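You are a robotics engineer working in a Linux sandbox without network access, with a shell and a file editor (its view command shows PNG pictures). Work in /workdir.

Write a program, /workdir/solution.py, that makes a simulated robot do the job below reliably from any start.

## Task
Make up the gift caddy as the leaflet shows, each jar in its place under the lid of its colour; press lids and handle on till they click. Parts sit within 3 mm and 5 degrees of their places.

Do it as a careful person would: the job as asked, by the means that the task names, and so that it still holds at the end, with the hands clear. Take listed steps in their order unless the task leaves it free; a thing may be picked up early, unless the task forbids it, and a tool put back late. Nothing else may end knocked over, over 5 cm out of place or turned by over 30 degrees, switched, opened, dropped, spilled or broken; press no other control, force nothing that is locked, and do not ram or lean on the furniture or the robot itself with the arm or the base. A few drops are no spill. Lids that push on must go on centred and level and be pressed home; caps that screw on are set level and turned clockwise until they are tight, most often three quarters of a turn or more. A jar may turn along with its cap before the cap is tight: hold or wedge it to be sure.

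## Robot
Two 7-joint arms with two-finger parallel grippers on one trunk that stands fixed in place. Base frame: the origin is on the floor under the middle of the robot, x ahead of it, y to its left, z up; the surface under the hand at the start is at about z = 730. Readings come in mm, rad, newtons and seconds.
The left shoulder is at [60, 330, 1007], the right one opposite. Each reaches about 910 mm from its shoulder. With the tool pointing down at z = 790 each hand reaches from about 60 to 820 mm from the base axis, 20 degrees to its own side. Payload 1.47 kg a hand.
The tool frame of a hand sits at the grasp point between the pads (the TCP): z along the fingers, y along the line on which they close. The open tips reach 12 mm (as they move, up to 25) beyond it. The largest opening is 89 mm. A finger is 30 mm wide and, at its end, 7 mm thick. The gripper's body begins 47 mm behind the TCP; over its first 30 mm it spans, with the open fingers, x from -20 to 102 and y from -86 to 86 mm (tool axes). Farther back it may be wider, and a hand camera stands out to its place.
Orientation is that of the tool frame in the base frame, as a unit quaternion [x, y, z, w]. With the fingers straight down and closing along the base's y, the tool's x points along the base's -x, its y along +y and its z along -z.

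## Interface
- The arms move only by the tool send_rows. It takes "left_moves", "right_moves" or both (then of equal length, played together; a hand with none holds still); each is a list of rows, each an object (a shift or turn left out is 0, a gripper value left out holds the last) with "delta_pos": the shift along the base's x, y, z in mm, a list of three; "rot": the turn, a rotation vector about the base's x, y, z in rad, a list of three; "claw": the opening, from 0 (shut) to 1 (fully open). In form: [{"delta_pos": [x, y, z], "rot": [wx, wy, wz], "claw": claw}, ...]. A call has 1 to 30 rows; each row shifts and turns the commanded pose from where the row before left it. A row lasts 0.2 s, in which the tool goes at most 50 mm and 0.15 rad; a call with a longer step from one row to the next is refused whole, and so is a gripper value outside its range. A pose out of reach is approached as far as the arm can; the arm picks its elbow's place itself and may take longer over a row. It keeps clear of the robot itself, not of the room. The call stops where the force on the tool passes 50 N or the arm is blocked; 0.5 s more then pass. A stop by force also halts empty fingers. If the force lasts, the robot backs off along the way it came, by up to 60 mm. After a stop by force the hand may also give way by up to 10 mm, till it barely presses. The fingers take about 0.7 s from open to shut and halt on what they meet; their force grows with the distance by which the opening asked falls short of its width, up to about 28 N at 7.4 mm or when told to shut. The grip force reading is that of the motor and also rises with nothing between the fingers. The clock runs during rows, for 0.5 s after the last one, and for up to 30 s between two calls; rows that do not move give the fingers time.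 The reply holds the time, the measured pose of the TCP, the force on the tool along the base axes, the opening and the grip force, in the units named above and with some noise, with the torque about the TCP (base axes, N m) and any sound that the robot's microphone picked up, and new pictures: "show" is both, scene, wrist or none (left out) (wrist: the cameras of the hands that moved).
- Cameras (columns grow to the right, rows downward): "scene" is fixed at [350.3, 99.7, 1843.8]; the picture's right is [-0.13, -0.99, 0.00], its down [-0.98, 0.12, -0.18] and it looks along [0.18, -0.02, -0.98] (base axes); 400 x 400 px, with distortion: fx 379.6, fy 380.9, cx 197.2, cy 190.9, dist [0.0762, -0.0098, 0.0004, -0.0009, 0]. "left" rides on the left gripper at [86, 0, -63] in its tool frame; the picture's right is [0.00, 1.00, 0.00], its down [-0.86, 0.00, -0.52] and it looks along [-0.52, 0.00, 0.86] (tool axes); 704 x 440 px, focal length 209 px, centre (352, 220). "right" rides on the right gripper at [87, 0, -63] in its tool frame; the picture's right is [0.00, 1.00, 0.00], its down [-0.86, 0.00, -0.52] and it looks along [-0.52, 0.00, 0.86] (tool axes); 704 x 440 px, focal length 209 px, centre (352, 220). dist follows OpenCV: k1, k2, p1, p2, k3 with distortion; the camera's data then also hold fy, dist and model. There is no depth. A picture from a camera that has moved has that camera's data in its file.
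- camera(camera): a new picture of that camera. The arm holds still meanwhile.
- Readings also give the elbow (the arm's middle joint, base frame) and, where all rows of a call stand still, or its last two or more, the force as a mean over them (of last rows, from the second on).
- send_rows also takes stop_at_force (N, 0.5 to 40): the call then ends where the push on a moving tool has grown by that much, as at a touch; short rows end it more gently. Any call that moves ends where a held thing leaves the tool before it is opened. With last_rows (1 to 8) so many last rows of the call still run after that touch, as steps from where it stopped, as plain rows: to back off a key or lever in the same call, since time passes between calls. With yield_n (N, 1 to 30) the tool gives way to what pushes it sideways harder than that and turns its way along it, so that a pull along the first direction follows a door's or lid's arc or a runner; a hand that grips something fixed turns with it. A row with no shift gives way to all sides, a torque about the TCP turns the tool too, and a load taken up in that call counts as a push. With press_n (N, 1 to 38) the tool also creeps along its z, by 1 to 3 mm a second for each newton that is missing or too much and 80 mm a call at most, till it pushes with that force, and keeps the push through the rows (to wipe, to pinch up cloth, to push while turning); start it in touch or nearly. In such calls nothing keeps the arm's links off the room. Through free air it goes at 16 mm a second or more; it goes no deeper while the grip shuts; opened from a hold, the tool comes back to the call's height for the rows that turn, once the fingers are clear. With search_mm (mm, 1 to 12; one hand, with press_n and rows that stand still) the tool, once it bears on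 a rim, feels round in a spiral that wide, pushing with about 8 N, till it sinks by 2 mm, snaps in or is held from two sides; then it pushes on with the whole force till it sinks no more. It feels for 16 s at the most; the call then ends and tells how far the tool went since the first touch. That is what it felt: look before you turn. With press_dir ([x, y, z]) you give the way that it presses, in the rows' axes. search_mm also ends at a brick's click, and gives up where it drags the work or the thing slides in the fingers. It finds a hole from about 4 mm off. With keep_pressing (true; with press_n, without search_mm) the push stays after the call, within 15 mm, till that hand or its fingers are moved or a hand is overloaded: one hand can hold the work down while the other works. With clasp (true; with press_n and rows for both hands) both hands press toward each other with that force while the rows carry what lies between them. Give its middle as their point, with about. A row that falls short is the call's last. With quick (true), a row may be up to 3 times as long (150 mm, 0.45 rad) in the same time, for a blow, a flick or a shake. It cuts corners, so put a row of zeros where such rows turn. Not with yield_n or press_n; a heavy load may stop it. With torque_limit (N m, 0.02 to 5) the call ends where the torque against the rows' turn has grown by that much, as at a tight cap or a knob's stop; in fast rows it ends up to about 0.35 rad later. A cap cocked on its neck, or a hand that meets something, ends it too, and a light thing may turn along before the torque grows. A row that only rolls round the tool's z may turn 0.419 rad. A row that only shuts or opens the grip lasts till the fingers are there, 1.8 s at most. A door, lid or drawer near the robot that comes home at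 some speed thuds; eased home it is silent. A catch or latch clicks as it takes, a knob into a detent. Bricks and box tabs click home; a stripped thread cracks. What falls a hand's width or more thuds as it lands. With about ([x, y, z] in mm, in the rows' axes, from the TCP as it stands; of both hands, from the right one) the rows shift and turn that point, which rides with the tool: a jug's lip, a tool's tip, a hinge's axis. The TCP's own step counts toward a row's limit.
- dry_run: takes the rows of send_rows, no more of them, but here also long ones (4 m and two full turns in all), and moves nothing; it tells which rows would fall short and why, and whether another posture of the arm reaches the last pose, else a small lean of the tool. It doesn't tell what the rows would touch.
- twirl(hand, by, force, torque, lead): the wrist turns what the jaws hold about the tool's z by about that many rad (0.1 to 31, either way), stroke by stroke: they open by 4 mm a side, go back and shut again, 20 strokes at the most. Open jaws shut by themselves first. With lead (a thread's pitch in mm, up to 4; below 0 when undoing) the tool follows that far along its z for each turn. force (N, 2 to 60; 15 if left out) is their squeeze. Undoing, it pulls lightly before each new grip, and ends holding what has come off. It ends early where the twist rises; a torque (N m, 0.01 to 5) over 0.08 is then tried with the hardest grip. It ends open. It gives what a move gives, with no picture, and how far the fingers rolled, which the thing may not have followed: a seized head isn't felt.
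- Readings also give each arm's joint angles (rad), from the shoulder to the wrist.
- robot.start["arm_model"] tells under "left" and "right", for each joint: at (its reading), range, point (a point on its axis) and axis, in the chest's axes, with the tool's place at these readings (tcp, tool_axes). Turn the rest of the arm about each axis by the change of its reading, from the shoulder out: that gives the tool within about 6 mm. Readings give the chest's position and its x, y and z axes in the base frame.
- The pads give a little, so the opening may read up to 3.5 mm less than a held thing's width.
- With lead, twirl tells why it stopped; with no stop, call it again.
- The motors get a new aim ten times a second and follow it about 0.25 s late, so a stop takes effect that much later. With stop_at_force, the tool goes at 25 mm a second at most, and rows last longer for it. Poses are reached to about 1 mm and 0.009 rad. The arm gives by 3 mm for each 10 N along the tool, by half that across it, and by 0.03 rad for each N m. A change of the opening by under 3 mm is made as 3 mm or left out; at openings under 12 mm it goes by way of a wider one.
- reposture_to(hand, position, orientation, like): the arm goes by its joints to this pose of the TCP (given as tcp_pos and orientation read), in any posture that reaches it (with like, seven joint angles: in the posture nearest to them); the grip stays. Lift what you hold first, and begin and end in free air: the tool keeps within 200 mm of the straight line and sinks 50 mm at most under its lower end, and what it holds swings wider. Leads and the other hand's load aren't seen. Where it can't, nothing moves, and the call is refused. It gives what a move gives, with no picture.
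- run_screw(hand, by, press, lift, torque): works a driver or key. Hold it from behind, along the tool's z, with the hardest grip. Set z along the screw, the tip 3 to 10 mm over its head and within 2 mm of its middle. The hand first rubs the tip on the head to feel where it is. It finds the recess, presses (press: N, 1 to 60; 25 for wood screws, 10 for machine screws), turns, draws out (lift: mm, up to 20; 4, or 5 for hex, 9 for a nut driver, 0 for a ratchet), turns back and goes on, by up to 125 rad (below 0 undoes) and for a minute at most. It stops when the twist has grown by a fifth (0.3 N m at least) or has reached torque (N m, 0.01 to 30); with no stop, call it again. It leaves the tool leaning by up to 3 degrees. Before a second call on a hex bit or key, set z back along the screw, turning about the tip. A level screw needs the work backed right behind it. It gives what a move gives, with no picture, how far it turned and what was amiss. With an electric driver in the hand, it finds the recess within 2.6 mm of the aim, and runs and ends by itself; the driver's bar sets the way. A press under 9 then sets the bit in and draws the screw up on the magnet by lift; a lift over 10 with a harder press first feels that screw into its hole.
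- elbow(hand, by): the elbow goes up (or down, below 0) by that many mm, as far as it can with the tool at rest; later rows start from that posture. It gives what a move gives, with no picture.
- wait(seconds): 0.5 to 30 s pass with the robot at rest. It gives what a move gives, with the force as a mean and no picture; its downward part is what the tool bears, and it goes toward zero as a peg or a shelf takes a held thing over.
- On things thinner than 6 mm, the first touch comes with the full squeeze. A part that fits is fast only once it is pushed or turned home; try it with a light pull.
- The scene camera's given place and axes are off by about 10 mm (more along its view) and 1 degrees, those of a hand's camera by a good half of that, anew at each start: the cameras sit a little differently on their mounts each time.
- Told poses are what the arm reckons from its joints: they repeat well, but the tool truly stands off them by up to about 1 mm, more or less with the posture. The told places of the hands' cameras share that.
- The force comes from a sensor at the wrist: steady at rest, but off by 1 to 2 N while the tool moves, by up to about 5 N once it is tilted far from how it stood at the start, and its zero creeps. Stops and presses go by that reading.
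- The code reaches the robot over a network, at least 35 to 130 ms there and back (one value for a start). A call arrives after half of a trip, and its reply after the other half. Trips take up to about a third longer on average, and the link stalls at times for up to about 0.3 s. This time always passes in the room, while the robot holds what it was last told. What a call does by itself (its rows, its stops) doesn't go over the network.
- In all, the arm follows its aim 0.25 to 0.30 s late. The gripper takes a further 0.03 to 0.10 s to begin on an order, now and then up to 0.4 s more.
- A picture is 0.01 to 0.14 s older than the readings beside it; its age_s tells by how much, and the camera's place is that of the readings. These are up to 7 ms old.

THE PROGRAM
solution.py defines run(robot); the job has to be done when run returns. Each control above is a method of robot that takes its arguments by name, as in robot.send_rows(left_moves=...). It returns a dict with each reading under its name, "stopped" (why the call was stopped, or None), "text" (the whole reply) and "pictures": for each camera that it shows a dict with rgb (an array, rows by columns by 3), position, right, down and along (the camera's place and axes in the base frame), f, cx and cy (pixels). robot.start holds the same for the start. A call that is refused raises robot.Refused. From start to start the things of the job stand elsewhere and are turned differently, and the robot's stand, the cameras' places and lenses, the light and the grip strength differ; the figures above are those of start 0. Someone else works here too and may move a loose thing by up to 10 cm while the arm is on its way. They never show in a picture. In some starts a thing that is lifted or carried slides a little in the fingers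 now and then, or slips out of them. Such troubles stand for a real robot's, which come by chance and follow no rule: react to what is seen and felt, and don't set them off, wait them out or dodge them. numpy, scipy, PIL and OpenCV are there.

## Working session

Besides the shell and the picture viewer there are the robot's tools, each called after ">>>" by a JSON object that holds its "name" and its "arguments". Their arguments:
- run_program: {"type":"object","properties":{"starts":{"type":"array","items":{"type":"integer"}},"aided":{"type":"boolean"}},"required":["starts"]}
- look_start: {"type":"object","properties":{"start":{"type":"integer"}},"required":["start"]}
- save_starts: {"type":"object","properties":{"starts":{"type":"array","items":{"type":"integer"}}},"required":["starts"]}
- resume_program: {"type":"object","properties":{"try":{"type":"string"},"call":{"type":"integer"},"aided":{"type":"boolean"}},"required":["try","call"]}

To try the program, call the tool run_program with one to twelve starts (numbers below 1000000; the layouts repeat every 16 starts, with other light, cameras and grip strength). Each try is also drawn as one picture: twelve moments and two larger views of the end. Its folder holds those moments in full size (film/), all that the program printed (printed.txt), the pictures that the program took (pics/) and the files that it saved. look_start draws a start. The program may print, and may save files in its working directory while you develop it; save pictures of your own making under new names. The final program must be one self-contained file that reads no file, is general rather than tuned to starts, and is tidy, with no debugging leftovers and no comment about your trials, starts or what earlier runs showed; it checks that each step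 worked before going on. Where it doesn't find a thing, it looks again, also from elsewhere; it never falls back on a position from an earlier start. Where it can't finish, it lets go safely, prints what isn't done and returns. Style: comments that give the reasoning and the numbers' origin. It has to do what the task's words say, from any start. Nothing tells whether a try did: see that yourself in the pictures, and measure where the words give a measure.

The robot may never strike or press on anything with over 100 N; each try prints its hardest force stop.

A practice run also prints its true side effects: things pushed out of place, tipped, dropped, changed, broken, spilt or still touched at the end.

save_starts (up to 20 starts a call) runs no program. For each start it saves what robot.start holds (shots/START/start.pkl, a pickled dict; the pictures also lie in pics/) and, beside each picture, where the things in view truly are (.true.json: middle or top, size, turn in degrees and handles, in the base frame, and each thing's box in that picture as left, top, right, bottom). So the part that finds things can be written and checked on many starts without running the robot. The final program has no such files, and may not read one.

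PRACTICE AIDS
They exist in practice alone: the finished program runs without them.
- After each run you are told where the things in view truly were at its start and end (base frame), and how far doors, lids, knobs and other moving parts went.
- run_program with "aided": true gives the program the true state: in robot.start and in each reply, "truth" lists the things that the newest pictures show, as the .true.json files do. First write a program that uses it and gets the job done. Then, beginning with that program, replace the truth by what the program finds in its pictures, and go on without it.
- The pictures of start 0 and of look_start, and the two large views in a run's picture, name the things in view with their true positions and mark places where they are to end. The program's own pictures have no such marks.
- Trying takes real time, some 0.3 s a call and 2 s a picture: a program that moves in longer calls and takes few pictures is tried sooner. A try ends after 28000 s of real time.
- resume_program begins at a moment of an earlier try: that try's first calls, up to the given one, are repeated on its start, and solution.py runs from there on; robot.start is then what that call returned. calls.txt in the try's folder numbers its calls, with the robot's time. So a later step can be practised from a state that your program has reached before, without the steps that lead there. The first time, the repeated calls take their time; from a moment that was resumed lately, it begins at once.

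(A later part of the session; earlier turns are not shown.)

```bash
cd /workdir && cat src/90_job*
```

```text
# ---------------------------------------------------------------- the job

class Job(Table):

    # ------------------------------------------------------------ getting about

    def way_to(self, arm, goal, then=(), like=None, styles=None):
        """An empty hand rather swings, which also sets its posture. A full one rather goes straight,
        and if it can, high enough for a load that slides."""
        obstacles = self.obstacles(arm)
        ways = (route(arm, arm.joints, arm.pose, goal, arm.skin(slide), obstacles, swings, then, like)
                for slide in ((SLIDE, 0) if arm.load else (0,)) for swings in styles or (not arm.load, bool(arm.load)))
        return next(filter(None, ways), None)

    def travel(self, arm, way):
        if not way:
            raise Trouble(f"the {arm.side} hand has no clear way")
        if not way.swings:
            arm.move(*way.up, *way.down)
        elif arm.move(*way.up) and arm.swing(way.down[0], way.joints):
            arm.move(*way.down[1:])
        elif not arm.stopped:
            # The robot has refused the swing.
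            arm.move(way.up[0])
            return self.travel(arm, self.way_to(arm, way.down[-1], way.then, styles=[False]))
        if arm.load:
            self.check_hold(arm)
        if arm.stopped or steps_between(arm.pose, way.down[-1], 12) > 1:
            raise Trouble(f"the {arm.side} hand didn't get there: {arm.stopped or 'out of reach'}")

    def retire(self, arm):
        """Takes an arm to its resting place. Where there is no way, the other arm goes first, and
        then this one goes by some place high over the table."""
        if np.linalg.norm((arm.pose - arm.rest)[:3, 3]) < 10:
            return
        way = self.way_to(arm, arm.rest)
        for mover, via in [(arm.partner, arm.partner.rest)] + [(arm, T) for T in overviews(arm)]:
            detour = not way and self.way_to(mover, via)
            if detour:
                self.travel(mover, detour)
                way = self.way_to(arm, arm.rest)
        self.travel(arm, way)

    def visit(self, arm, poses):
        """Takes the empty hand to the first of the poses that it can get to, and looks."""
        obstacles = self.obstacles(arm)
        for T in poses:
            if arm.reaches(T) and clearance(carry(T, hand_skin(89)), obstacles) > 25:
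                way = self.way_to(arm, T)
                if way:
                    self.travel(arm, way)
                    arm.grip(WIDE_OPEN)
                    return [self.look(arm)]
        return []

    def watch(self, arm, thing):
        """Has the free hand look at what the other one holds, from beside its fingers."""
        T, blind = thing.pose, arm.partner.hand() + self.solids(thing)
        points = carry(T, thing.kind.shape.edges[::6, :3])
        target = points.mean(axis=0) - 25 * UP

        def merit(tool):
            eye = carry(tool, CAMERA_AT)
            seen = ~np.any([solid.hides(eye, points) for solid in blind], axis=0)
            face_on = abs(unit(target - eye) @ thing.parent.pose[:3, 1])
            # Best is a near view of its face, from high enough to see into the caddy as well.
            return seen.mean() * (0.3 + face_on) / np.linalg.norm(target - eye) * (eye[2] - TABLE) ** 0.5

        bearings = arm.bearing(target) + np.arange(-60, 61, 15)
        poses = [outlook(target, *how) for how in itertools.product(bearings, (35, 45, 55), (230, 290))]
        return self.visit(arm, sorted(poses, key=merit, reverse=True))

    def lookouts(self, place):
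        """The hands that are free to look at a place, the nearer one first."""
        free = [arm for arm in self.arms if not arm.load]
        return sorted(free, key=lambda arm: np.linalg.norm(place - arm.linkage.shoulder))

    def tour(self, arm, stops):
        """The views from some stops, each a list of poses to choose from."""
        if not arm.partner.load:
            self.retire(arm.partner)
        return [view for poses in stops for view in self.visit(arm, poses)]

    def search_at(self, thing, T, looks=2):
        """The sightings of a thing from three sides of where it is thought to be. One that lies off
        to the side counts half, and is followed up."""
        place = carry(T, thing.kind.shape.middle)
        arm = self.lookouts(place)[0]
        views = self.tour(arm, [outlooks(arm, place, aside) for aside in (0, -50, 50)])
        if not views:
            return []
        plan = Plan(views, place[:2] - 250, place[:2] + 250)
        # What falls may have pushed its neighbours away.
        for part in self.jars + self.lids:
            if (part is not thing and not part.parent and np.linalg.norm(part.pose[:3, 3] - place) < 220
                    and self.fitted(part, views, dict(x=4, y=4))[1] < FAINT):
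                for merit, moved in self.locate(part, plan, thing):
                    if merit > SURE:
                        part.lay(moved)
        found = self.locate(thing, plan)
        for merit, T in found:
            if looks > 1 and np.linalg.norm((carry(T, thing.kind.shape.middle) - place)[:2]) > 40:
                return [(merit / 2, T)] + self.search_at(thing, T, looks - 1)
        return found

    def find_again(self, thing):
        """Searches for a thing at its last place; while it shows at best faintly, also from all over
        the table. Only what can roll gets farther than 250 mm: someone moves a thing by 100 mm at most."""
        dbg("find again", thing.name)
        found = self.search_at(thing, thing.pose)
        where = WHOLE_TOP if thing.upright_kind.is_round else (thing.pose[:2, 3] - 250, thing.pose[:2, 3] + 250)
        for arm in self.lookouts(thing.pose[:3, 3]):
            if not any(merit > SURE for merit, _ in found):
                views = self.tour(arm, [[T] for T in overviews(arm)])
                for merit, T in self.locate(thing, Plan(views, *where)) if views else ():
                    found += [(merit / 2, T)] + self.search_at(thing, T)
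        merit, T = max(found, key=lambda seen: seen[0], default=(0, None))
        if merit < SURE / 2:
            raise Trouble(f"can't find the {thing.name}")
        thing.lay(T)
        dbg("found", thing.name, round(tilt_of(thing.pose)), thing.pose[:3, 3].round(), truth=(thing, thing.pose))

    # ------------------------------------------------------------ taking and leaving

    def check_hold(self, arm):
        thing = arm.load
        if arm.opening < 0.5 * thing.kind.width:
            # The arm stops about half a second after a thing has left it.
            place = thing.pose[:2, 3] + np.clip((thing.origin - thing.pose)[:2, 3], -70, 70)
            thing.lay(pose((*place, thing.origin[2, 3]), thing.origin[:3, :3]))
            arm.load, thing.lost = None, True
            raise Trouble(f"the {thing.name} slipped out of the fingers")

    def choose(self, thing, start, goals, arms=None, kind=None):
        """How a thing is most easily taken at the start and put at one of the goals; None if it
        can't be. In a tight spot a round thing is also tried from the sides between the usual ones."""
        kind, arms = kind or thing.kind, arms or [arm for arm in self.arms if not arm.load]
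        asides = (0, 5, -5) if kind.is_round else (0,)
        return next(filter(None, (self.best_choice(thing, kind, arms, start, goals, aside) for aside in asides)), None)

    def best_choice(self, thing, kind, arms, start, goals, aside):
        options = []
        poses = [T @ standing(0, 0, 0, aside) @ turn for T in kind.as_gripped(start) for turn in kind.turns]
        goals = [goal @ turn for goal in goals for turn in kind.turns]
        for arm in arms:
            # The other arm will go out of the way, unless it still holds the thing.
            before, after = (self.obstacles(arm, thing, other_rests=rests) for rests in (not arm.partner.load, True))
            for grasp in kind.grasps:
                takes = [(cost, T) for cost, T in easiest(arm, poses, grasp, kind.gaps[0], before, 3)
                         if can_close(T @ grasp, kind, before)]
                puts = takes and easiest(arm, goals, grasp, kind.gaps[1], after, 3)
                # A grasp is the safer the deeper, the nearer the middle and the more square-on it is.
                risk = np.linalg.norm(grasp[:3, 3]) / 8 + 40 * (1 - np.abs(grasp[:3, 1]).max())
                options += [(a + b + risk + np.linalg.norm(turn_between(A, B)) / 2, arm, before, after, grasp, A, B)
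                            for a, A in takes for b, B in puts]
        for cost, arm, before, after, grasp, A, B in sorted(options, key=lambda option: option[0])[:12]:
            above, over = backed(A @ grasp, RISE), raised(B @ grasp, RISE)
            loaded = np.vstack([hand_skin(kind.width), carry(inverse(grasp), kind.shape.skin)])
            # Either the arm begins in a usual posture, or in that which leads to one at the goal.
            backward = (way[-1] for q in itertools.islice(arm.linkage.postures(over), 1)
                        for way in [straight(arm, q, over, above)] if way)
            empty = hand_skin(kind.gaps[0])
            for joints in itertools.chain(itertools.islice(arm.linkage.postures(above), 2), backward):
                if (route(arm, joints, above, over, loaded, after, False, [B @ grasp]) and
                        route(arm, arm.rest_joints, arm.rest, above, empty, before, True, [A @ grasp], joints)):
                    dbg(f"{thing.name}: {arm.side} cost {cost:.1f} tilt {180 - tilt_of(A @ grasp):.0f} x {grasp[0, 3]:.0f}",
                        f"yaw {yaw_of(A @ grasp):.0f} -> {yaw_of(B @ grasp):.0f}", joints)
                    return Choice(arm, kind, grasp, inverse(start) @ A, joints, B)
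        return None

    def free_spots(self, thing, rests, count):
        """A thing's poses on some bare places with room for the fingers, the handiest first."""
        spots = np.array(list(itertools.product(range(400, 701, 30), range(-270, 391, 30), [TABLE + 8])))
        solids, skin = self.solids(thing) + self.ground[:1], thing.kind.shape.skin
        room = np.min([solid.distance(spots) for solid in solids], axis=0)
        # Half way to the caddy both arms are likely to reach it.
        aim = (thing.pose + 2 * self.caddy.pose)[:3, 3] / 3 * (0.75, 1, 1)
        poses = ([standing(x, y, TABLE) @ rest for rest in rests]
                 for x, y, _ in sorted(spots[room > 62], key=lambda spot: np.linalg.norm(spot - aim)))
        fitting = ([T for T in group if thing.upright_kind.is_round or clearance(carry(T, skin), solids) > 20]
                   for group in poses)
        return sum(itertools.islice(filter(None, fitting), 0, 3 * count, 3), [])

    def move_aside(self, thing, suits):
        """Sets a loose thing down on a bare spot that suits; tells whether there was a way."""
        stays_put = thing.kind.is_round or thing.kind.lies is not None
        grips = [thing.kind, thing.kind.spare] * (stays_put and not thing.parent)
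        for grip, goal in itertools.product(filter(None, grips), self.free_spots(thing, thing.kind.rests, 10)):
            choice = self.choose(thing, thing.pose, [goal], kind=grip)
            if choice and suits(choice.goal):
                dbg("aside", thing.name)
                self.take(thing, choice)
                self.set_down(choice.arm, [choice.goal])
                return True
        return False

    def strokes(self, thing, gain):
        """The directions (degrees) in which a drag would give a thing that much more room, or bring it
        in from afar; the best first, each with the points on the thing where it may begin."""
        points, others = carry(thing.pose, thing.kind.shape.skin[:, :3]), self.solids(thing) + self.ground[:1]

        def merit(shift):
            gaps = np.min([solid.distance(points + shift) for solid in others], axis=0)
            return gaps.clip(max=30).mean() + 3 * min(0, gaps.min()) - 0.3 * max(0, (points + shift)[:, 0].mean() - 700)

        along = thing.pose[:3, 2 if thing in self.jars else 0]
        yaws = np.degrees(np.arctan2(along[1], along[0])) + np.arange(0, 360, 20)
        merits = {yaw: np.mean([merit(far * spin(UP, yaw) @ X) for far in np.linspace(DRAG / 5, DRAG, 5)]) - merit(0)
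                  for yaw in yaws if all(abs(wrapped(yaw - other)) > 30 for other in thing.futile)}
        middle = carry(thing.pose, thing.kind.paint[:, :3].mean(axis=0))
        for yaw, aside in itertools.product(sorted(merits, key=merits.get, reverse=True)[:5], (0, 12, -12)):
            # A jar rolls half as far as the tips go, so they begin a little behind its top.
            above = middle + spin(UP, yaw) @ (-10, aside, 50)
            depth = 100 * min(solid.entry(above, [above - 100 * UP])[0] for solid in thing.solids())
            if depth < 100 and merits[yaw] > gain:
                yield yaw, above - depth * UP

    def drag(self, thing, gain):
        """Presses the shut fingertips on a thing that lies, and draws it some way over the table.
        Tells whether there was a way with such a gain."""
        if thing.parent or thing.kind is JARS or not thing.colour:
            return False
        for (yaw, spot), lean, arm in itertools.product(self.strokes(thing, gain), (0, 15, 30, 45, 58, 68), self.arms):
            shift, obstacles = DRAG * spin(UP, yaw) @ X, self.obstacles(arm, thing, other_rests=True)
            starts = [fingertips_on(spot, tool_axes(yaw + turn, lean)) for turn in range(0, 360, 30)]
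            for _, T in easiest(arm, starts, pose(), 0, obstacles, 7):
                if all(easiest(arm, [shifted(T, share * shift)], pose(), 0, obstacles, 1) for share in (0.5, 1)):
                    dbg("  drag", arm.side, T[:3, 3], shift, lean, round(yaw_of(T)))
                    was, thing.lost = thing.pose, True
                    self.retire(arm.partner)
                    arm.grip(0)
                    self.travel(arm, self.way_to(arm, backed(T, RISE), [T, shifted(T, shift)]))
                    if not arm.move(raised(T, 10), raised(T, -22), step=5, guard=3):
                        dbg("   touch", (arm.pose - T)[:3, 3], arm.force - arm.idle_force)
                        arm.wipe(shift)
                        dbg("   wiped", (arm.pose - T)[:3, 3], arm.force - arm.idle_force)
                    arm.move(backed(arm.pose, RISE), step=15)
                    thing.put(shifted(was, shift))
                    self.find_again(thing)
                    thing.futile = thing.futile + [yaw] if steps_between(was, thing.pose, 12) == 1 else []
                    return True
        return False

    def make_room(self, thing):
        """Does what it can to give the fingers room at a thing, and tells whether it could. A short
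        divider may go in before its twin; the nearest jar or lid can go to a bare spot."""
        skin = carry(thing.pose, thing.kind.shape.skin)
        loose = [part for part in self.parts if part is not thing and not part.parent]
< truncated lines 251-420 >
...id[1] > max(kept[1] + (0.12 if is_round else 0.04), 0.6 * SURE)
        dbg("  in hand", len(views), round(kept[1], 2), round(slid[1], 2), "SLID" * has_slid, (slid[0] - thing.pose)[:3, 3], truth=(thing, thing.pose))
        return (slid if has_slid else kept)[0], has_slid

    def sight(self, arm):
        """Looks where the caddy is now and how the load sits in the fingers. Gives the views.

        The hand's own camera sees a flat part edge-on and tells depth to only 3 mm. So the other
        hand comes to look from the side, but for a jar or lid that has had no mishap and shows no slide."""
        thing, views = arm.load, [self.look(arm)]
        doubted = arm.mishaps or not thing.kind.is_round
        if doubted or self.in_hand(arm, views)[1]:
            views += self.watch(arm.partner, thing)
            T, has_slid = self.in_hand(arm, views)
            thing.put(T if has_slid or doubted else thing.pose, arm)
            dbg("  held", truth=(thing, thing.pose))
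        if thing is self.handle:
            self.refit(thing, views, dict(x=1, y=1, z=1, roll=0.5, pitch=0.5, yaw=0.5))
        known, spans = self.caddy.pose, dict(x=8, y=8, yaw=3)
        if not self.refit(self.caddy, views, spans):
            # Either it has been moved, or the light is poor.
            self.find_again(self.caddy)
            if steps_between(known, self.caddy.pose, 10) > 1:
                raise Trouble("the caddy has been moved")
            self.caddy.put(self.fitted(self.caddy, views, spans)[0])
        return views

    def confirm(self, part, hands, spans):
        """Checks that a part sits in the caddy as it was meant to; in doubt also from another side.
        The pictures tell its height to about 3 mm."""
        meant, views = part.local, [self.look(hand) for hand in hands]
        for aside in (None, -30 * hands[0].sign):
            part.local = meant
            if aside:
                views += self.visit(hands[0], outlooks(hands[0], part.pose[:3, 3], aside))
            self.refit(self.caddy, views, dict(x=5, y=5, yaw=2))
            seen = self.refit(part, views, spans)
            if seen and carry(part.local - meant, part.kind.shape.skin)[:, 2].max() < 5:
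                return
        part.lost = not seen
        raise Trouble(f"the {part.name} doesn't sit right")

    def lower(self, arm, goal, guard=4):
        """Moves the load to a pose, gently, and tells how far above it the load has stopped."""
        thing = arm.load
        arm.move(raised(goal, -1.5) @ inverse(thing.local), step=3, guard=guard)
        self.check_hold(arm)
        dbg("  lowered", (thing.pose - goal)[:3, 3], arm.force - arm.idle_force, bool(arm.stopped))
        return (thing.pose - goal)[2, 3]

    def line_up(self, arm, goal, *heights):
        thing = arm.load
        arm.move(*[raised(goal, height) @ inverse(thing.local) for height in heights], step=5, guard=4)
        self.check_hold(arm)

    # ------------------------------------------------------------ the steps

    def seat_of(self, thing):
        """The pose in which the hand lets a thing go at its place."""
        T = raised(self.caddy.pose @ thing.seat, CARD_FALL * (thing is self.card))
        return pose(T[:3, 3]) if thing.upright_kind.is_round else T

    def is_seated(self, part):
        """Whether a flat part stands in its slot, or a jar anywhere in its cell."""
        kind, seat = part.upright_kind, self.caddy.pose @ part.seat
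        corners = list(itertools.product((-kind.half, kind.half), [0], (0, 40)))
        miss = min(np.linalg.norm(carry(part.pose - seat @ turn, corners), axis=1).max() for turn in kind.turns)
        return miss < (12 if kind is JARS else 5) and kind not in (LIDS, HANDLES)

    def turn_caddy(self, home):
        """Takes the caddy and sets it down near its home, facing the robot as nearly as one
        hand can manage. The handle goes in most easily with the caddy at -8 degrees."""
        caddy = self.caddy
        left = abs(wrapped(yaw_of(caddy.pose) + 8))
        stages = 0, -16, 8, -24, 16, 24, -156, 156, -164, 164
        yaws = [-8] + [yaw for yaw in stages if abs(wrapped(yaw + 8)) < left - 5]
        for yaw, shift in itertools.product(yaws, itertools.product((-15, -30, 0), (0, 15, -15, 30))):
            goal = standing(*(home + shift), TABLE, yaw)
            clear = clearance(carry(goal, CADDY.skin), self.solids(caddy) + self.ground[:1]) > 10
            choice = clear and self.choose(caddy, caddy.pose, [goal])
            if choice:
                dbg("caddy goal", shift, yaw)
                self.take(caddy, choice)
                return self.set_down(choice.arm, [goal])
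        raise Trouble("no hand can turn the caddy")

    def face_caddy(self):
        """Sets the empty caddy anew if its pocket faces away, where no hand could slot the card in,
        or if the handle, which takes the longest reach, could not be brought to it with a little to
        spare. So far out an arm barely spans half a turn, so it may go by stages."""
        home = self.caddy.pose[:2, 3]
        for _ in range(3):
            nudged = self.caddy.pose @ standing(4, 0, 0, 2)
            if abs(yaw_of(nudged)) < 30 and self.choose(self.handle, self.handle.pose, [nudged @ self.handle.seat]):
                return
            self.persist(self.turn_caddy, home)

    def put_jar(self, arm, jar):
        turn, _ = self.bring(arm, FLOOR + JAR_HEIGHT)
        seat = self.seat_of(jar) @ turn
        self.line_up(arm, seat, (jar.pose - seat)[2, 3] - 3, 8)
        if arm.stopped or self.lower(arm, seat) > 8:
            raise Trouble(f"the {jar.name} doesn't go into its cell")
        self.let_go(arm, self.caddy)
        jar.put(pose((*jar.pose[:2, 3], TABLE + FLOOR)), self.caddy)
        self.confirm(jar, [arm], dict(x=8, y=8))

    def put_lid(self, arm, lid):
        jar = self.jars[self.lids.index(lid)]
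        turn, views = self.bring(arm, LIDS_TOP, back=60)
        self.refit(jar, views, dict(x=8, y=8))
        home = pose(jar.pose[:3, 3] + LID_HOME * UP) @ turn
        self.line_up(arm, home, (lid.pose - home)[2, 3] - 2, 16)
        # A lid that has slid over the neck stops 2 mm short of home, one on the neck's rim 10 mm.
        if arm.stopped or self.lower(arm, home) > 6.5:
            raise Trouble(f"the {lid.name} caught on the jar's rim")
        clicked, grip = arm.press(22, 7), arm.pose
        self.let_go(arm, self.caddy)
        lid.put(pose((*lid.pose[:2, 3], home[2, 3])), self.caddy)
        if not clicked:
            self.push_home(arm, lid, LID_HEIGHT)
        self.centre(arm, lid, grip)
        jar.put(raised(lid.pose, -LID_HOME), self.caddy)

    def centre(self, arm, lid, grip):
        """A jar has 7 mm of play in its cell, so it is shifted by its closed lid till it stands in
        the middle. Lid and caddy are measured in one picture, and the hand returns to the very
        pose that it gripped in; that way the camera's own errors drop out."""
        for tries_left in range(3, -1, -1):
            arm.move(raised(grip, RISE))
            left_at, views = lid.pose, [self.look(arm)]
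            seen = self.refit(self.caddy, views, dict(x=5, y=5, yaw=2)) and self.refit(lid, views, dict(x=9, y=9))
            miss, sprung = ((T - lid.pose)[:3, 3] * (1, 1, 0) for T in (self.seat_of(lid), left_at))
            dbg("  miss", miss, seen, truth=(lid, self.seat_of(lid)))
            if not seen or np.linalg.norm(miss) < 1.3 or not tries_left:
                break
            if np.linalg.norm(sprung) > 3:
                grip = shifted(grip, -sprung)
            if arm.move(raised(grip, RISE - 10), grip, step=5, guard=4):
                arm.grip(0)
                grip = shifted(arm.pose, miss)
                arm.move(raised(arm.pose, 4), raised(grip, 4), grip, step=3, guard=12)
                lid.put(shifted(lid.pose, miss), self.caddy)
                grip = arm.pose
                arm.grip(LIDS.gaps[1])
        if np.linalg.norm(miss) > 3:
            print(f"The {lid.name} stands {np.linalg.norm(miss):.0f} mm off its place.")

    def put_flat(self, arm, part):
        """Slots in a divider or the card. Each is only 2 or 3 mm shorter than its slot, so one
        corner goes in first, a little inside; that end is then laid against the slot's end, drawn
        back by the play, and the other end let down. The card also slides down the caddy's wall."""
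        is_card = part is self.card
        mouth, play = (POCKET_TOP - POCKET_FLOOR - CARD_FALL, 1.5) if is_card else (RIM - FLOOR, 1.0)
        turn, _ = self.bring(arm, LIDS_TOP if is_card else RIM)
        seat, end = self.seat_of(part) @ turn, -np.sign(part.local[0, 0])
        slope = np.degrees(5.5 / part.kind.half)    # 11 mm between the two corners

        def at(along, height, tipped=1, across=2 * is_card):
            tip = swung(Y, end * slope * tipped, end * part.kind.half * X)
            return seat @ pose((end * along, across, height)) @ tip @ inverse(part.local)

        clear = (part.pose - seat)[2, 3] - 3
        entered = arm.move(at(-2.5, clear, 1, -5 * is_card), at(-2.5, mouth + 6, 1, -5 * is_card), step=5, guard=4)
        entered = entered and arm.move(at(-2.5, mouth + 5), at(-2.5, mouth - 7), step=2, guard=6)
        dbg("  entered", entered, (inverse(seat) @ part.pose)[:3, 3], arm.force - arm.idle_force)
        if entered:
            arm.move(at(play + 1.5, mouth - 7), step=2, guard=6)
            dbg("  flush", (inverse(seat) @ part.pose)[:3, 3], arm.force - arm.idle_force, bool(arm.stopped))
            seat = shifted(seat, seat[:3, 0] * end * 1.5)
            arm.move(at(0, mouth - 7), at(0, mouth - 7, 0), step=2, guard=6)
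            dbg("  level", (inverse(seat) @ part.pose)[:3, 3], arm.force - arm.idle_force, bool(arm.stopped))
        if not entered or self.lower(arm, seat, guard=8) > 5:
            raise Trouble(f"the {part.name} doesn't go into its slot")
        self.let_go(arm, self.caddy)
        part.local = part.seat @ turn
        self.confirm(part, [arm, arm.partner], dict(x=3, y=1, z=6, roll=3, pitch=3))
        part.local = part.seat @ turn

    def put_handle(self, arm, handle):
        turn, _ = self.bring(arm, SOCKET_TOP)
        seat = self.seat_of(handle) @ turn
        self.line_up(arm, seat, (handle.pose - seat)[2, 3] - 3)
        # The sockets leave each leg 1 mm of play; if one lands on the rim, the hand feels around.
        for x, y, yaw in ((0, 0, 0), (1.4, 0, 0), (-1.4, 0, 0), (0, 1.4, 0), (0, -1.4, 0), (0, 0, 0.6), (0, 0, -0.6)):
            self.line_up(arm, seat @ standing(x, y, 0, yaw), SOCKET_TOP - HANDLE_HOME + 6)
            if self.lower(arm, seat @ standing(x, y, 0, yaw)) < 8:
                break
        else:
            raise Trouble("the handle doesn't go into its sockets")
        clicked = arm.press(22, 5)
        self.let_go(arm, self.caddy)
        handle.put(seat, self.caddy)
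        if not clicked:
            self.push_home(arm, handle, BAR + 8)

    def push_home(self, arm, thing, top):
        """Presses on the middle of a thing's top with the shut fingertips, for a catch that takes
        more than the pads' friction passes on."""
        for lean in (0, 6, 12):
            touch = fingertips_on(carry(thing.pose, top * UP), arm.pose[:3, :3] @ spin(Y, lean))
            if arm.reaches(raised(touch, 15)):
                break
        arm.grip(0)
        arm.move(raised(touch, 15), raised(touch, -4), step=3, guard=4)
        dbg("  tips on", (arm.pose - touch)[:3, 3], arm.force - arm.idle_force)
        clicked = arm.press(38, 8)
        arm.move(raised(touch, RISE - 20))
        arm.grip(thing.kind.gaps[1])
        if not clicked:
            raise Trouble(f"the {thing.name} didn't click")

    def install(self, part):
        put = (self.put_jar if part in self.jars else self.put_lid if part in self.lids
               else self.put_handle if part is self.handle else self.put_flat)
        if not part.parent and self.is_seated(part):
            # It was out of sight for a while, or has fallen into its place.
            part.put(pose((*part.pose[:2, 3], TABLE + part.seat[2, 3]), part.pose[:3, :3]), self.caddy)
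        else:
            self.fetch(part)
            put(part.parent, part)
        part.done = True

    def regroup(self, keep):
        """Gets ready for another try. A jar or lid is set down, to be gripped anew, unless it is the
        one to keep and has failed only once in this grip; a divider, which won't stay standing, after
        three failures. Then all that has gone astray is looked for."""
        for arm in self.arms:
            thing = arm.load
            if thing:
                self.check_hold(arm)
            if (thing in self.jars + self.lids and (thing not in keep or thing.kind.righted or arm.mishaps > 1)
                    or thing in self.dividers and arm.mishaps > 2):
                rests = thing.kind.righted if thing.kind.righted and arm.mishaps < 2 else thing.kind.rests
                self.set_down(arm, self.free_spots(thing, rests, 4))
        for thing in [self.caddy] + self.parts:
            if thing.lost:
                self.find_again(thing)

    def persist(self, step, *how):
        """Tries a step up to ten times."""
        for tries_left in range(9, -1, -1):
            try:
                self.regroup(how)
                return step(*how)
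            except Trouble as trouble:
                dbg("TROUBLE", trouble)
                if not tries_left or isinstance(trouble, Impasse):
                    raise
                print(f"Trying again: {trouble}.")
                for arm in self.arms:
                    if arm.load:
                        arm.mishaps += 1
                        arm.move(raised(arm.pose, 25), step=10, guard=10)

    def stand_down(self):
        """Puts what a hand still holds back where it came from, or else on a bare spot, and takes both hands away."""
        for arm in self.arms:
            thing = arm.load
            for spots in ([thing.origin], self.free_spots(thing, thing.kind.rests, 10)) if thing else ():
                with contextlib.suppress(Trouble, self.robot.Refused):
                    if arm.load:
                        self.lower(arm, self.hover(arm, spots, 25))
                        self.let_go(arm, None)
            with contextlib.suppress(Trouble, self.robot.Refused):
                self.retire(arm)

    def run(self):
        try:
            self.survey()
            self.face_caddy()
            for part in self.parts:
                if not part.done:
                    self.persist(self.install, part)
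        except Exception as trouble:
            # Whatever has gone wrong, the hands still have to let go safely.
            dbg("STOPPED", __import__("traceback").format_exc())
            print(f"Stopped: {trouble}. Not in place: {', '.join(part.name for part in self.parts if not part.done)}.")
        self.stand_down()


def run(robot):
    Job(robot).run()
```

```bash
cd /workdir && sed -n 248,424p src/90_job.py
```

```text
        divider may go in before its twin; the nearest jar or lid can go to a bare spot."""
        skin = carry(thing.pose, thing.kind.shape.skin)
        loose = [part for part in self.parts if part is not thing and not part.parent]
        gaps = {part: clearance(skin, part.solids(), 90) for part in loose}
        near = sorted((part for part in gaps if gaps[part] < 90), key=gaps.get)
        for part in near:
            if part.kind is thing.upright_kind is SHORT and gaps[part] < 40 and self.to_place(part, part.pose):
                self.install(part)
                return True
        moves = (self.move_aside(part, lambda T: clearance(skin, part.kind.shape.at(T), 100) == 100) for part in near)
        return self.drag(thing, 3) or any(moves) or self.drag(thing, -1)

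    def take_by(self, thing, method, failure):
        """Takes a thing by the choice that the method gives for its pose. Where there is none, the
        thing is first set down where there is one, or else its neighbours are taken away."""
        for _ in range(16):
            choice = method(thing.pose)
            if choice:
                self.take(thing, choice)
                return choice
            if thing.parent in self.arms or not (self.move_aside(thing, method) or self.make_room(thing)):
                break
        raise Impasse(failure)

    def set_upright(self, thing):
        """Takes up a thing that has fallen over. A jar or lid is set on a bare spot, turned as far as
        one grip can turn it. Anything else stays in the hand: pinched by its top if that still
        leans on something, or else as it lies, for the other hand to take it over."""
        failure = f"no hand can set the {thing.name} upright"
        if thing.kind.righted:
            choice = self.take_by(
                thing, lambda start: self.choose(thing, start, self.free_spots(thing, thing.kind.righted, 3)), failure)
            return self.set_down(choice.arm, [choice.goal])
        givers = [arm for arm in self.arms if self.to_place(thing, MEETINGS[0], [arm.partner])]

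        def choices(start):
            if tilt_of(start) < 66:
                yield self.to_place(thing, start)
            for arm in givers:
                # The longer end has to point to the other hand.
                grasps = [grasp for grasp in thing.kind.grasps if grasp[0, 3] * arm.sign > 0]
                yield self.choose(thing, start, MEETINGS, [arm], dataclasses.replace(thing.kind, grasps=grasps))

        self.take_by(thing, lambda start: next(filter(None, choices(start)), None), failure)

    def offer(self, thing):
        """Holds a thing upright in mid-air so that the other hand can take it, and has that one look."""
        giver, grasp = thing.parent, inverse(thing.local)
        self.retire(giver.partner)
        for _, goal in easiest(giver, MEETINGS, grasp, thing.kind.width, self.obstacles(giver), 12):
            way = self.way_to(giver, goal @ grasp)
            if way:
                self.travel(giver, way)
                if self.to_place(thing, thing.pose):
                    break
        self.refit(thing, [self.look(giver)] + self.watch(giver.partner, thing), TUMBLING)

    def to_place(self, thing, start, arms=None):
        return self.choose(thing, start, [self.seat_of(thing)], arms, thing.upright_kind)

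    def fetch(self, thing):
        """Takes a thing so that it can go to its place."""
        for _ in range(6):
            held, upright = thing.parent in self.arms, thing.kind is thing.upright_kind
            if held and upright:
                return
            if held:
                self.offer(thing)
            if held or upright:
                failure = f"no hand can take the {thing.name} to its place"
                self.take_by(thing, functools.partial(self.to_place, thing), failure)
            else:
                self.set_upright(thing)
        raise Trouble(f"the {thing.name} doesn't stay upright")

    def set_down(self, arm, spots):
        """Puts the load on the table, at the easiest of some spots."""
        thing = arm.load
        spot = self.hover(arm, spots, 30)
        if self.lower(arm, spot) > SLIDE:
            self.fixtures.append(cylinder(30, 0, SLIDE).placed(standing(*thing.pose[:2, 3], TABLE)))
            raise Trouble(f"something is in the way of the {thing.name}")
        self.let_go(arm, None)
        thing.lay(pose((*thing.pose[:2, 3], spot[2, 3]), spot[:3, :3]))
        thing.lost = not self.refit(thing, [self.look(arm)], dict(x=8, y=8, yaw=3))
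        if thing.lost:
            self.find_again(thing)

    def take(self, thing, choice):
        arm, kind, grasp, turn, giver = choice.arm, choice.kind, choice.grasp, choice.turn, choice.arm.partner
        if not giver.load:
            self.retire(giver)
        arm.grip(kind.gaps[0])
        T = thing.pose @ turn @ grasp
        approach = functools.partial(self.way_to, arm, backed(T, RISE), [T], choice.joints)
        way = approach(styles=[True])
        if not way:
            self.retire(arm)
        self.travel(arm, way or approach())
        spans = dict(x=8, y=8) if kind.is_round else dict(x=8, y=6, yaw=2)
        if not self.refit(thing, [self.look(arm)], spans) and not giver.load:
            thing.lost = True
            raise Trouble(f"the {thing.name} has been moved")
        T, above = thing.pose @ turn @ grasp, arm.pose
        arrived = arm.move(backed(T, RISE - 5), backed(T, -kind.sink), step=5, guard=4) or (arm.pose - T)[2, 3] < 2
        if arrived:
            arm.grip(0)
        if not arrived or abs(arm.opening - kind.width) > min(3.5, kind.width / 2):
            dbg("  no grip", arm.opening, arm.stopped, (T - arm.pose)[:3, 3])
            arm.grip(kind.gaps[0])
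            arm.move(above)
            raise Trouble(f"the fingers missed the {thing.name}")
        # The pads centre it between them and square it up; along them it stays where it stood.
        slip = (inverse(arm.pose) @ T)[:3, 3] * (1, 0, 1)
        thing.origin, given_gap = thing.origin if giver.load else thing.pose, thing.kind.gaps[1]
        thing.parent, thing.local, thing.kind = arm, pose(slip) @ inverse(grasp), kind
        arm.load, arm.clicked, arm.mishaps = thing, False, 0
        dbg("  gripped", arm.opening, slip, arm.force - arm.idle_force)
        if giver.load:
            # It draws back along its fingers till they are clear, and then level.
            giver.load, clear = None, giver.pose @ pose(-20 * UP)
            giver.grip(given_gap)
            giver.move(clear, shifted(clear, -70 * unit(clear[:3, 2] * (1, 1, 0))), step=15)
            self.retire(giver)
        elif not kind.is_round and not arm.move(backed(arm.pose, 15), step=5, guard=20):
            dbg("  stuck", arm.force - arm.idle_force)
            self.check_hold(arm)
            self.let_go(arm, None)
            raise Trouble(f"the {thing.name} sticks in its stand")

    def let_go(self, arm, parent):
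        thing = arm.load
        thing.put(thing.pose, parent)
        arm.load = None
        arm.grip(thing.kind.gaps[1])
        arm.move(backed(arm.pose, RISE), step=15)

    def hover(self, arm, goals, height, back=0):
        """Brings the load to that height above the easiest of some goals and, if wished, a little
        back so that it hides less. Gives that goal, turned as it suits the arm."""
        thing, obstacles = arm.load, self.obstacles(arm)
        grasp, kind = inverse(thing.local), thing.kind
        # Tips that have sunk to the table in taking it will meet the table first again.
        goals = [raised(goal, kind.sink) @ turn for goal in goals for turn in kind.turns]
        puts = easiest(arm, goals, grasp, kind.gaps[1], obstacles, 24, spare=0)
        for _, T in sorted(puts, key=lambda put: put[0] + np.linalg.norm(turn_between(thing.pose, put[1])) / 2):
            above = drawn_in(arm, shifted(T, height * UP - back * T[:3, 0]) @ grasp)
            way = clearance(carry(above, arm.skin()), obstacles) > 0 and self.way_to(arm, above, [T @ grasp])
            if way:
                self.travel(arm, way)
                return raised(T, -kind.sink)
        raise Trouble(f"the {thing.name} can't be brought to its place")

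    def bring(self, arm, clear_of, back=0):
        """Brings the load over its place, clear of things of that height, and looks. Gives the turn
        in which it is to go in, and the views."""
        seat = self.seat_of(arm.load)
        return inverse(seat) @ self.hover(arm, [seat], TABLE + clear_of + HOVER - seat[2, 3], back), self.sight(arm)

    def in_hand(self, arm, views):
        """The load's pose as the views show it, and whether it has slid between the pads. That
        counts only where it fits the pictures clearly better than the grasp as it was made."""
        thing, is_round = arm.load, arm.load.kind.is_round
        pads = arm.pose @ pose((0, 0, tip_length(thing.kind.width) - 8))
        kept = self.fitted(thing, views, dict(x=3, z=4, pitch=3), pads)
        guesses = [raised(thing.pose, -by) for by in np.linspace(0, SLIDE, 3)]
        if arm.mishaps and not is_round:
            # What has caught on something may also have been pushed along or turned.
            guesses += [pads @ pose(x * X, spin(Y, pitch)) @ inverse(pads) @ thing.pose
                        for x, pitch in itertools.product((-12, 0, 12), repeat=2)]
        fits = (self.fitted(thing, views, dict(x=7, z=7, pitch=7), pads, T) for T in guesses)
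        slid = max(fits, key=lambda pair: pair[1])
        has_slid = slid[1] > max(kept[1] + (0.12 if is_round else 0.04), 0.6 * SURE)
        dbg("  in hand", len(views), round(kept[1], 2), round(slid[1], 2), "SLID" * has_slid, (slid[0] - thing.pose)[:3, 3], truth=(thing, thing.pose))
        return (slid if has_slid else kept)[0], has_slid

    def sight(self, arm):
```

```bash
cd /workdir && cat src/75_table.py
```

```text
# ---------------------------------------------------------------- what stands where

# The leaflet's plan of the jars, back row first and from left to right, in the caddy's frame.
CELLS = dict(red=(36, 72), yellow=(36, 0), green=(36, -72), pink=(-36, 72), blue=(-36, 0), orange=(-36, -72))
LID_HOME = 60.0         # a closed lid's underside above the jar's
LIDS_TOP = FLOOR + LID_HOME + LID_HEIGHT
CARD_FALL = 8.0         # the card slides the last mm by itself, where the lids leave no room for a finger
HANDLE_HOME = 10.0

# Where the left camera goes to see the table (place, yaw, tilt, roll); the right one mirrors it.
# The turns about all three axes are what reveals the camera's mount.
SURVEY = [((560, 250, 1090), 0, 30, 0), ((700, 260, 1060), 0, 48, 0), ((620, 100, 1070), -45, 25, 15),
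          ((520, 120, 1050), -90, 10, 0), ((560, 330, 1050), 55, 15, -15), ((480, 200, 1080), -20, 38, -18),
          ((600, 60, 1020), -10, 5, 0)]
TOP = (270, -620), (1010, 720)      # the corners of the part of the table where the kit is laid out
WHOLE_TOP = (190, -620), (1010, 720)    # a jar can roll right up to the front edge

TUMBLING = dict(x=4, y=4, z=4, roll=8, pitch=4, yaw=4)      # the spans of a fit in all freedoms


def overviews(arm, offset=(0, 0, 0)):
    """The tool's poses for a look over the table."""
    return [pose(np.add(place, offset) * (1, arm.sign, 1) - axes @ CAMERA_AT, axes) for place, yaw, tilt, roll in SURVEY
            for axes in [tool_axes(arm.sign * yaw, tilt, arm.sign * roll)]]


def search(plan, shape, base, levels, yaws, count):
    """The likeliest poses of a shape, each fitted to the views, with its support."""
    spans = dict(x=5, y=5, yaw=3) if len(yaws) > 1 else dict(x=5, y=5)
    return [fit(shape, T, plan.views, spans) for T in plan.places_for(shape, base, levels, yaws, count)]


class Table:
    """The arms, the kit and all that is in their way."""

    def __init__(self, robot):
        self.robot, self.arms = robot, [Arm(robot, "left"), Arm(robot, "right")]
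        self.arms[1].partner, self.arms[0].partner = self.arms
        self.caddy = Thing("caddy", CADDIES)
        self.dividers = [Thing("long divider", LONG, standing(0, 0, FLOOR, 90), "pale"),
                         Thing("first short divider", SHORT, standing(0, 36, FLOOR), "pale"),
                         Thing("second short divider", SHORT, standing(0, -36, FLOOR), "pale")]
        self.jars = [Thing(f"{colour} jar", JARS, standing(*cell, FLOOR), colour) for colour, cell in CELLS.items()]
        self.lids = [Thing(f"{jar.colour} lid", LIDS, raised(jar.seat, LID_HOME), jar.colour) for jar in self.jars]
        self.card = Thing("card", CARDS, standing(-78.5, 0, POCKET_FLOOR, -90))
        self.handle = Thing("handle", HANDLES, standing(0, 0, HANDLE_HOME, 90), "red")
        self.parts = [*self.dividers, *self.jars, *self.lids, self.card, self.handle]
        self.fixtures, self.ground, self.rack, self.leaflet = [], [], [], None

    def solids(self, *but):
        """All that is known to stand there, but for some things and whatever rides with them."""
        things = [thing for thing in [self.caddy] + self.parts
                  if thing.local is not None and thing not in but and thing.parent not in but]
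        return self.fixtures + [solid for thing in things for solid in thing.solids()]

    def obstacles(self, arm, *but, other_rests=False):
        return self.solids(arm, *but) + arm.partner.solids(other_rests) + self.ground

    def look(self, arm):
        return arm.view(arm.picture(), arm.pose, arm.partner.hand())

    def survey(self):
        """Finds the cameras' mounts and everything on the table; if need be, from more places."""
        views, points = [], []
        # The left elbow may begin right next to the wall.
        self.arms[0].leave_wall()
        for arm in self.arms[::-1]:
            arm.swing(arm.rest, arm.rest_joints)
            arm.grip(WIDE_OPEN)
        # What is still faint after a second round will be seen from nearer before it is gripped.
        for offset, least in (((0, 0, 0), SURE + 0.04), ((-70, -30, -20), SURE - 0.06)):
            for arm in self.arms:
                pictures, tools = [], []
                for T in overviews(arm, offset):
                    if any(arm.swing(T, joints) for joints in arm.linkage.postures(T)):
                        pictures.append(arm.picture())
                        tools.append(arm.pose)
                arm.swing(arm.rest, arm.rest_joints)
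                arm.mount, seen = calibrate(pictures, tools, arm.mount)
                arm.white = white_of(map(arm.view, pictures, tools))
                points.append(seen)
                views += map(arm.view, pictures, tools)
            plan = Plan(views, *TOP)
            missing = self.identify(plan, least)
            if not missing:
                self.leaflet = find_leaflet(np.vstack(points), views, self.caddy.pose[:3, 3])
                self.fixtures += LEAFLET.at(self.leaflet)
                self.add_wall(find_wall(plan))
                self.ground = [Clutter(plan, self.solids()), box((200, 1200), (-1500, 1500), (TABLE - 40, TABLE))]
                return
        raise Trouble("can't find the " + ", ".join(missing))

    def add_wall(self, wall):
        self.fixtures.append(wall)
        for arm in self.arms:
            arm.linkage.leftmost = wall.T[1, 3] - wall.half[1] - 170

    def identify(self, plan, least):
        """Finds the kit in a plan of the whole table, and tells what lacks the least support."""
        views, base, missing = plan.views, TABLE + STAND_FLOOR, []
        for thing in self.parts:
            thing.local = None

        def best(name, found):
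            T, support = max(found, key=lambda pair: pair[1], default=(pose(), 0))
            dbg(name, T[:3, 3], round(yaw_of(T), 1), round(support, 2))
            if support < least:
                missing.append(name)
            return T

        self.caddy.put(CADDIES.right_way(best("caddy", search(plan, CADDY, TABLE, (RIM,), range(0, 180, 3), 3)), views))
        # A flat part alone looks like any straight edge, so each is searched for with its stand.
        filled = sum((shape.moved(slot) for shape, slot in RACK_SLOTS), RACK)
        rack = best("dividers", search(plan, filled, base, (40, -2), range(0, 360, 3), 3))
        for divider, (shape, slot) in zip(self.dividers, RACK_SLOTS):
            divider.put(fit(shape, rack @ slot, views, dict(x=8, y=2, yaw=1))[0])
        self.handle.put(best("handle", search(plan, HANDLE + HANDLE_STAND, base, (BAR, 35.5, -2), range(0, 180, 3), 3)))
        self.rack = RACK.at(rack)
        self.fixtures = self.rack + HANDLE_STAND.at(self.handle.pose)
        # The card has play in its stand, so it is fitted once more by itself.
        stands = search(plan, CARD + CARD_STAND, base, (68, 14.5, -4), range(0, 180, 6), 12)
        card = best("card", [fit(CARD, T, views, dict(x=3, y=3), CARD_STAND.at(T))
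                             for T, _ in stands if self.has_room(CARD, T)])
        self.card.put(CARDS.right_way(card, views))
        self.fixtures += CARD_STAND.at(card)
        for things in (self.jars, self.lids):
            kind = things[0].kind
            found = [T for T, support in search(plan, kind.shape, TABLE, kind.levels, (0,), 16)
                     if support > least and self.has_room(kind.shape, T)]
            tints = [tint_at(kind.paint, T, views, kind.shape.at(T)) for T in found]
            errors = np.array([[mismatch(tint, thing.colour) for tint in tints] for thing in things])
            named = {i: j for i, j in zip(*linear_sum_assignment(errors)) if errors[i, j] < 1}
            for i, thing in enumerate(things):
                if i in named:
                    thing.put(found[named[i]])
                else:
                    missing.append(thing.name)
            dbg([(thing.colour, *thing.pose[:2, 3].round().astype(int).tolist()) for thing in things if thing.local is not None])
        return missing

    def fitted(self, thing, views, spans, frame=None, guess=None, kind=None):
        """A thing's pose as new views show it, and its support. The fit starts from its known pose
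        and the spans count in a level frame there, unless others are given."""
        guess = thing.pose if guess is None else guess
        frame = standing(*guess[:3, 3], yaw_of(guess)) if frame is None else frame
        local = inverse(frame) @ guess
        riders = [solid for part in self.parts if part.parent is thing
                  for solid in part.kind.shape.at(guess @ part.local)]
        T, support = fit((kind or thing.kind).shape.moved(local), frame, views, spans, self.solids(thing) + riders)
        return T @ local, support

    def refit(self, thing, views, spans):
        """Corrects a thing's pose from new views, and tells whether they bear it out."""
        T, support = self.fitted(thing, views, spans)
        dbg(f"  fit {thing.name}: {support:.2f}", (T - thing.pose)[:3, 3], np.degrees(turn_between(thing.pose, T)), truth=(thing, T))
        # Faint edges, such as a clear jar's from above, will do if they are just where expected.
        seen = support > (FAINT if np.linalg.norm((T - thing.pose)[:3, 3]) < 2 else thing.kind.sure)
        if seen:
            thing.put(T, thing.parent)
        return seen

    def has_room(self, shape, T, *but):
        """Whether a shape at T rests on something and is a thing of its own, not some known thing
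        seen again: a clear jar's foot looks much like a lid, and the caddy's wall like a divider."""
        points, solids = carry(T, shape.skin[:, :3]), self.solids(*but)
        height, gaps = points[:, 2].min() - TABLE, np.array([solid.distance(points) for solid in solids])
        if height < -12 or min(gaps.min(), height) > 10:
            return False
        if shape in (LONG_DIVIDER, SHORT_DIVIDER):
            # It is only 4 mm thick, and may lie face to face with something.
            return np.percentile(gaps.min(axis=0), 75) > 3
        if shape is LID and height > 0.5:
            # It is hollow, so off the table it can hang right over the rack's posts.
            gaps = gaps[[solid not in self.rack for solid in solids]]
        return np.median(gaps.min(axis=0)) > 5

    def sightings(self, thing, views, guesses, spans, astray):
        """Support and pose for those guesses at a thing that the views bear out."""
        def possible(T):
            # The leaflet shows the lids nearly life-size; a fit to those reaches through its face.
            if BEHIND_LEAFLET.placed(self.leaflet).distance(carry(T, kind.shape.skin[:, :3])).min() < 0:
                return False
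            tint = thing.colour and tint_at(kind.paint, T, views, kind.shape.at(T) + self.solids(thing))
            # In the caddy's shade a divider takes on the dark wood's hue.
            return ((not thing.colour or mismatch(tint, thing.colour) < 1 + 0.25 * (thing in self.dividers))
                    and self.has_room(kind.shape, T, thing, *astray))

        for T in guesses:
            kind = thing.upright_kind.when(T)
            if possible(T):
                for _ in range(2):
                    frame = T @ pose(kind.shape.edges[:, :3].mean(axis=0))
                    frame = frame if spans is TUMBLING else pose(frame[:3, 3])
                    T, support = self.fitted(thing, views, spans, frame, T, kind)
                dbg("  candidate", thing.name, T[:3, 3], T[:3, 2], round(support, 2), truth=(thing, T))
                if support > SURE and possible(T):
                    yield support, kind.right_way(T, views)

    def standing_still(self, thing, plan, astray):
        """The sightings of a thing that has only been moved."""
        kind = thing.upright_kind
        base = TABLE + STAND_FLOOR * (thing in (self.card, self.handle))
        guesses = plan.places_for(kind.shape, base, kind.levels, (0,) if kind.is_round else range(0, 180, 3), 40)
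        if thing is self.card and thing.origin is not None:
            # Any straight edge looks like its top, but it can stand only in its stand or in the pocket.
            homes = thing.origin, self.caddy.pose @ thing.seat
            guesses = [T for T in guesses if any(np.linalg.norm((T - home)[:3, 3]) < 25 for home in homes)]
        return list(self.sightings(thing, plan.views, guesses, dict(x=6, y=6, yaw=4), astray))

    def in_cells(self, jar, views):
        """The sightings of a jar that has dropped into a free cell, either way up. The wood tinges
        its label there, so the crackers have to tell the colour."""
        for cell in (self.caddy.pose @ other.seat for other in self.jars if other is jar or not other.done):
            if mismatch(tint_at(CRACKERS, cell, views, self.solids(jar)), jar.colour) < 1:
                for guess in (cell, cell @ swung(X, 180, JAR_HEIGHT / 2 * UP)):
                    T, support = self.fitted(jar, views, dict(x=7, y=7), cell, guess, JARS.when(guess))
                    dbg("  in cell", T[:3, 3], round(support, 2), truth=(jar, T))
                    if support > SURE:
                        yield support, T

    def tumbled(self, thing, plan, astray):
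        """The sightings of a thing that may have fallen in any way. Those fits that are free to tilt
        count a little less, and less still where they leave some of the colour uncovered."""
        kind = thing.upright_kind
        outline = Silhouette(kind.paint, thing.colour, plan.views, self.solids(thing, *astray))
        # Shade and shine shift a hue by up to 30 degrees, and some crackers are as pale as the dividers.
        alike = [part for part in self.jars + self.lids + [self.handle]
                 if abs(COLOURS[part.colour][0] - COLOURS[thing.colour][0]) < 30]
        for part in alike + (self.dividers + self.jars) * (thing in self.dividers):
            if part is not thing:
                outline.discount(carry(part.pose, part.kind.shape.skin[:, :3]))
        for _ in range(3):
            guesses = outline.search(plan.corner, plan.places[-1, -1])
            best, most = guesses[0], max(1e-6, outline.score(guesses[0]))
            dbg("  scores", best[:3, 3], np.round([100 * outline.score(T) / most for T in guesses]))
            # The colour doesn't tell up from down, nor where the handle's legs are.
            rolls = range(0, 360, 10) if thing is self.handle else (0, 180)
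            guesses = [T @ swung(X, roll, outline.middle) for T in guesses[:12 // len(rolls) or 1] for roll in rolls]
            found = [(support - 1.08 + outline.score(T) / most, T)
                     for support, T in self.sightings(thing, plan.views, guesses, TUMBLING, astray)]
            # Most likely it rests squarely, on one of its ends or sides: on the table, or across the rack.
            if kind.is_round:
                turns = [np.eye(3), spin(X, 180)] + [spin(UP, yaw) @ spin(Y, 90) for yaw in range(0, 180, 30)]
                levels = [0]
            else:
                turns = [spin(UP, yaw_of(best)) @ spin(X, roll) for roll in range(0, 360, 90)]
                levels = [0, STAND_FLOOR + RACK_POSTS] * (thing in self.dividers)
            rests = [kind.shape.resting(axes, TABLE + level) for axes in turns for level in levels]
            guesses = [shifted(T, carry(best - T, outline.middle) * (1, 1, 0)) for T in rests]
            spans = dict(x=10, y=10, yaw=15 if kind.is_round else 3)
            for support, T in self.sightings(thing, plan.views, guesses, spans, astray):
                if kind.is_round or clearance(carry(T, kind.shape.skin), self.solids(thing, *astray)) > -1.5:
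                    found.append((support, T))
            if found:
                break
            outline.discount(carry(best, kind.paint[:, :3]))
        return found

    def locate(self, thing, plan, *astray):
        """The best sighting of a thing in a plan, in a list that is empty if there is none."""
        def weighed(merit, T):
            # Crackers show edges everywhere, but their saturation is about 0.3, a label's 0.5 and more.
            label = tint_at(JARS.paint, T, plan.views, JAR.at(T) + self.solids(thing)) if thing in self.jars else 1
            return merit * min(1, abs(label) / 0.5), T

        found = [] if thing in self.dividers else self.standing_still(thing, plan, astray)
        if thing in self.jars:
            found += self.in_cells(thing, plan.views)
        if thing.colour and not any(weighed(*seen)[0] > SURE + 0.15 for seen in found):
            found += self.tumbled(thing, plan, astray)
        found = sorted(itertools.starmap(weighed, found), key=lambda seen: seen[0])
        dbg("  merits", thing.name, [round(float(merit), 2) for merit, _ in found[-5:]], truth=(thing, found[-1][1]) if found else None)
        return [(merit, T) for merit, T in found[-1:] if merit > 0]
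```

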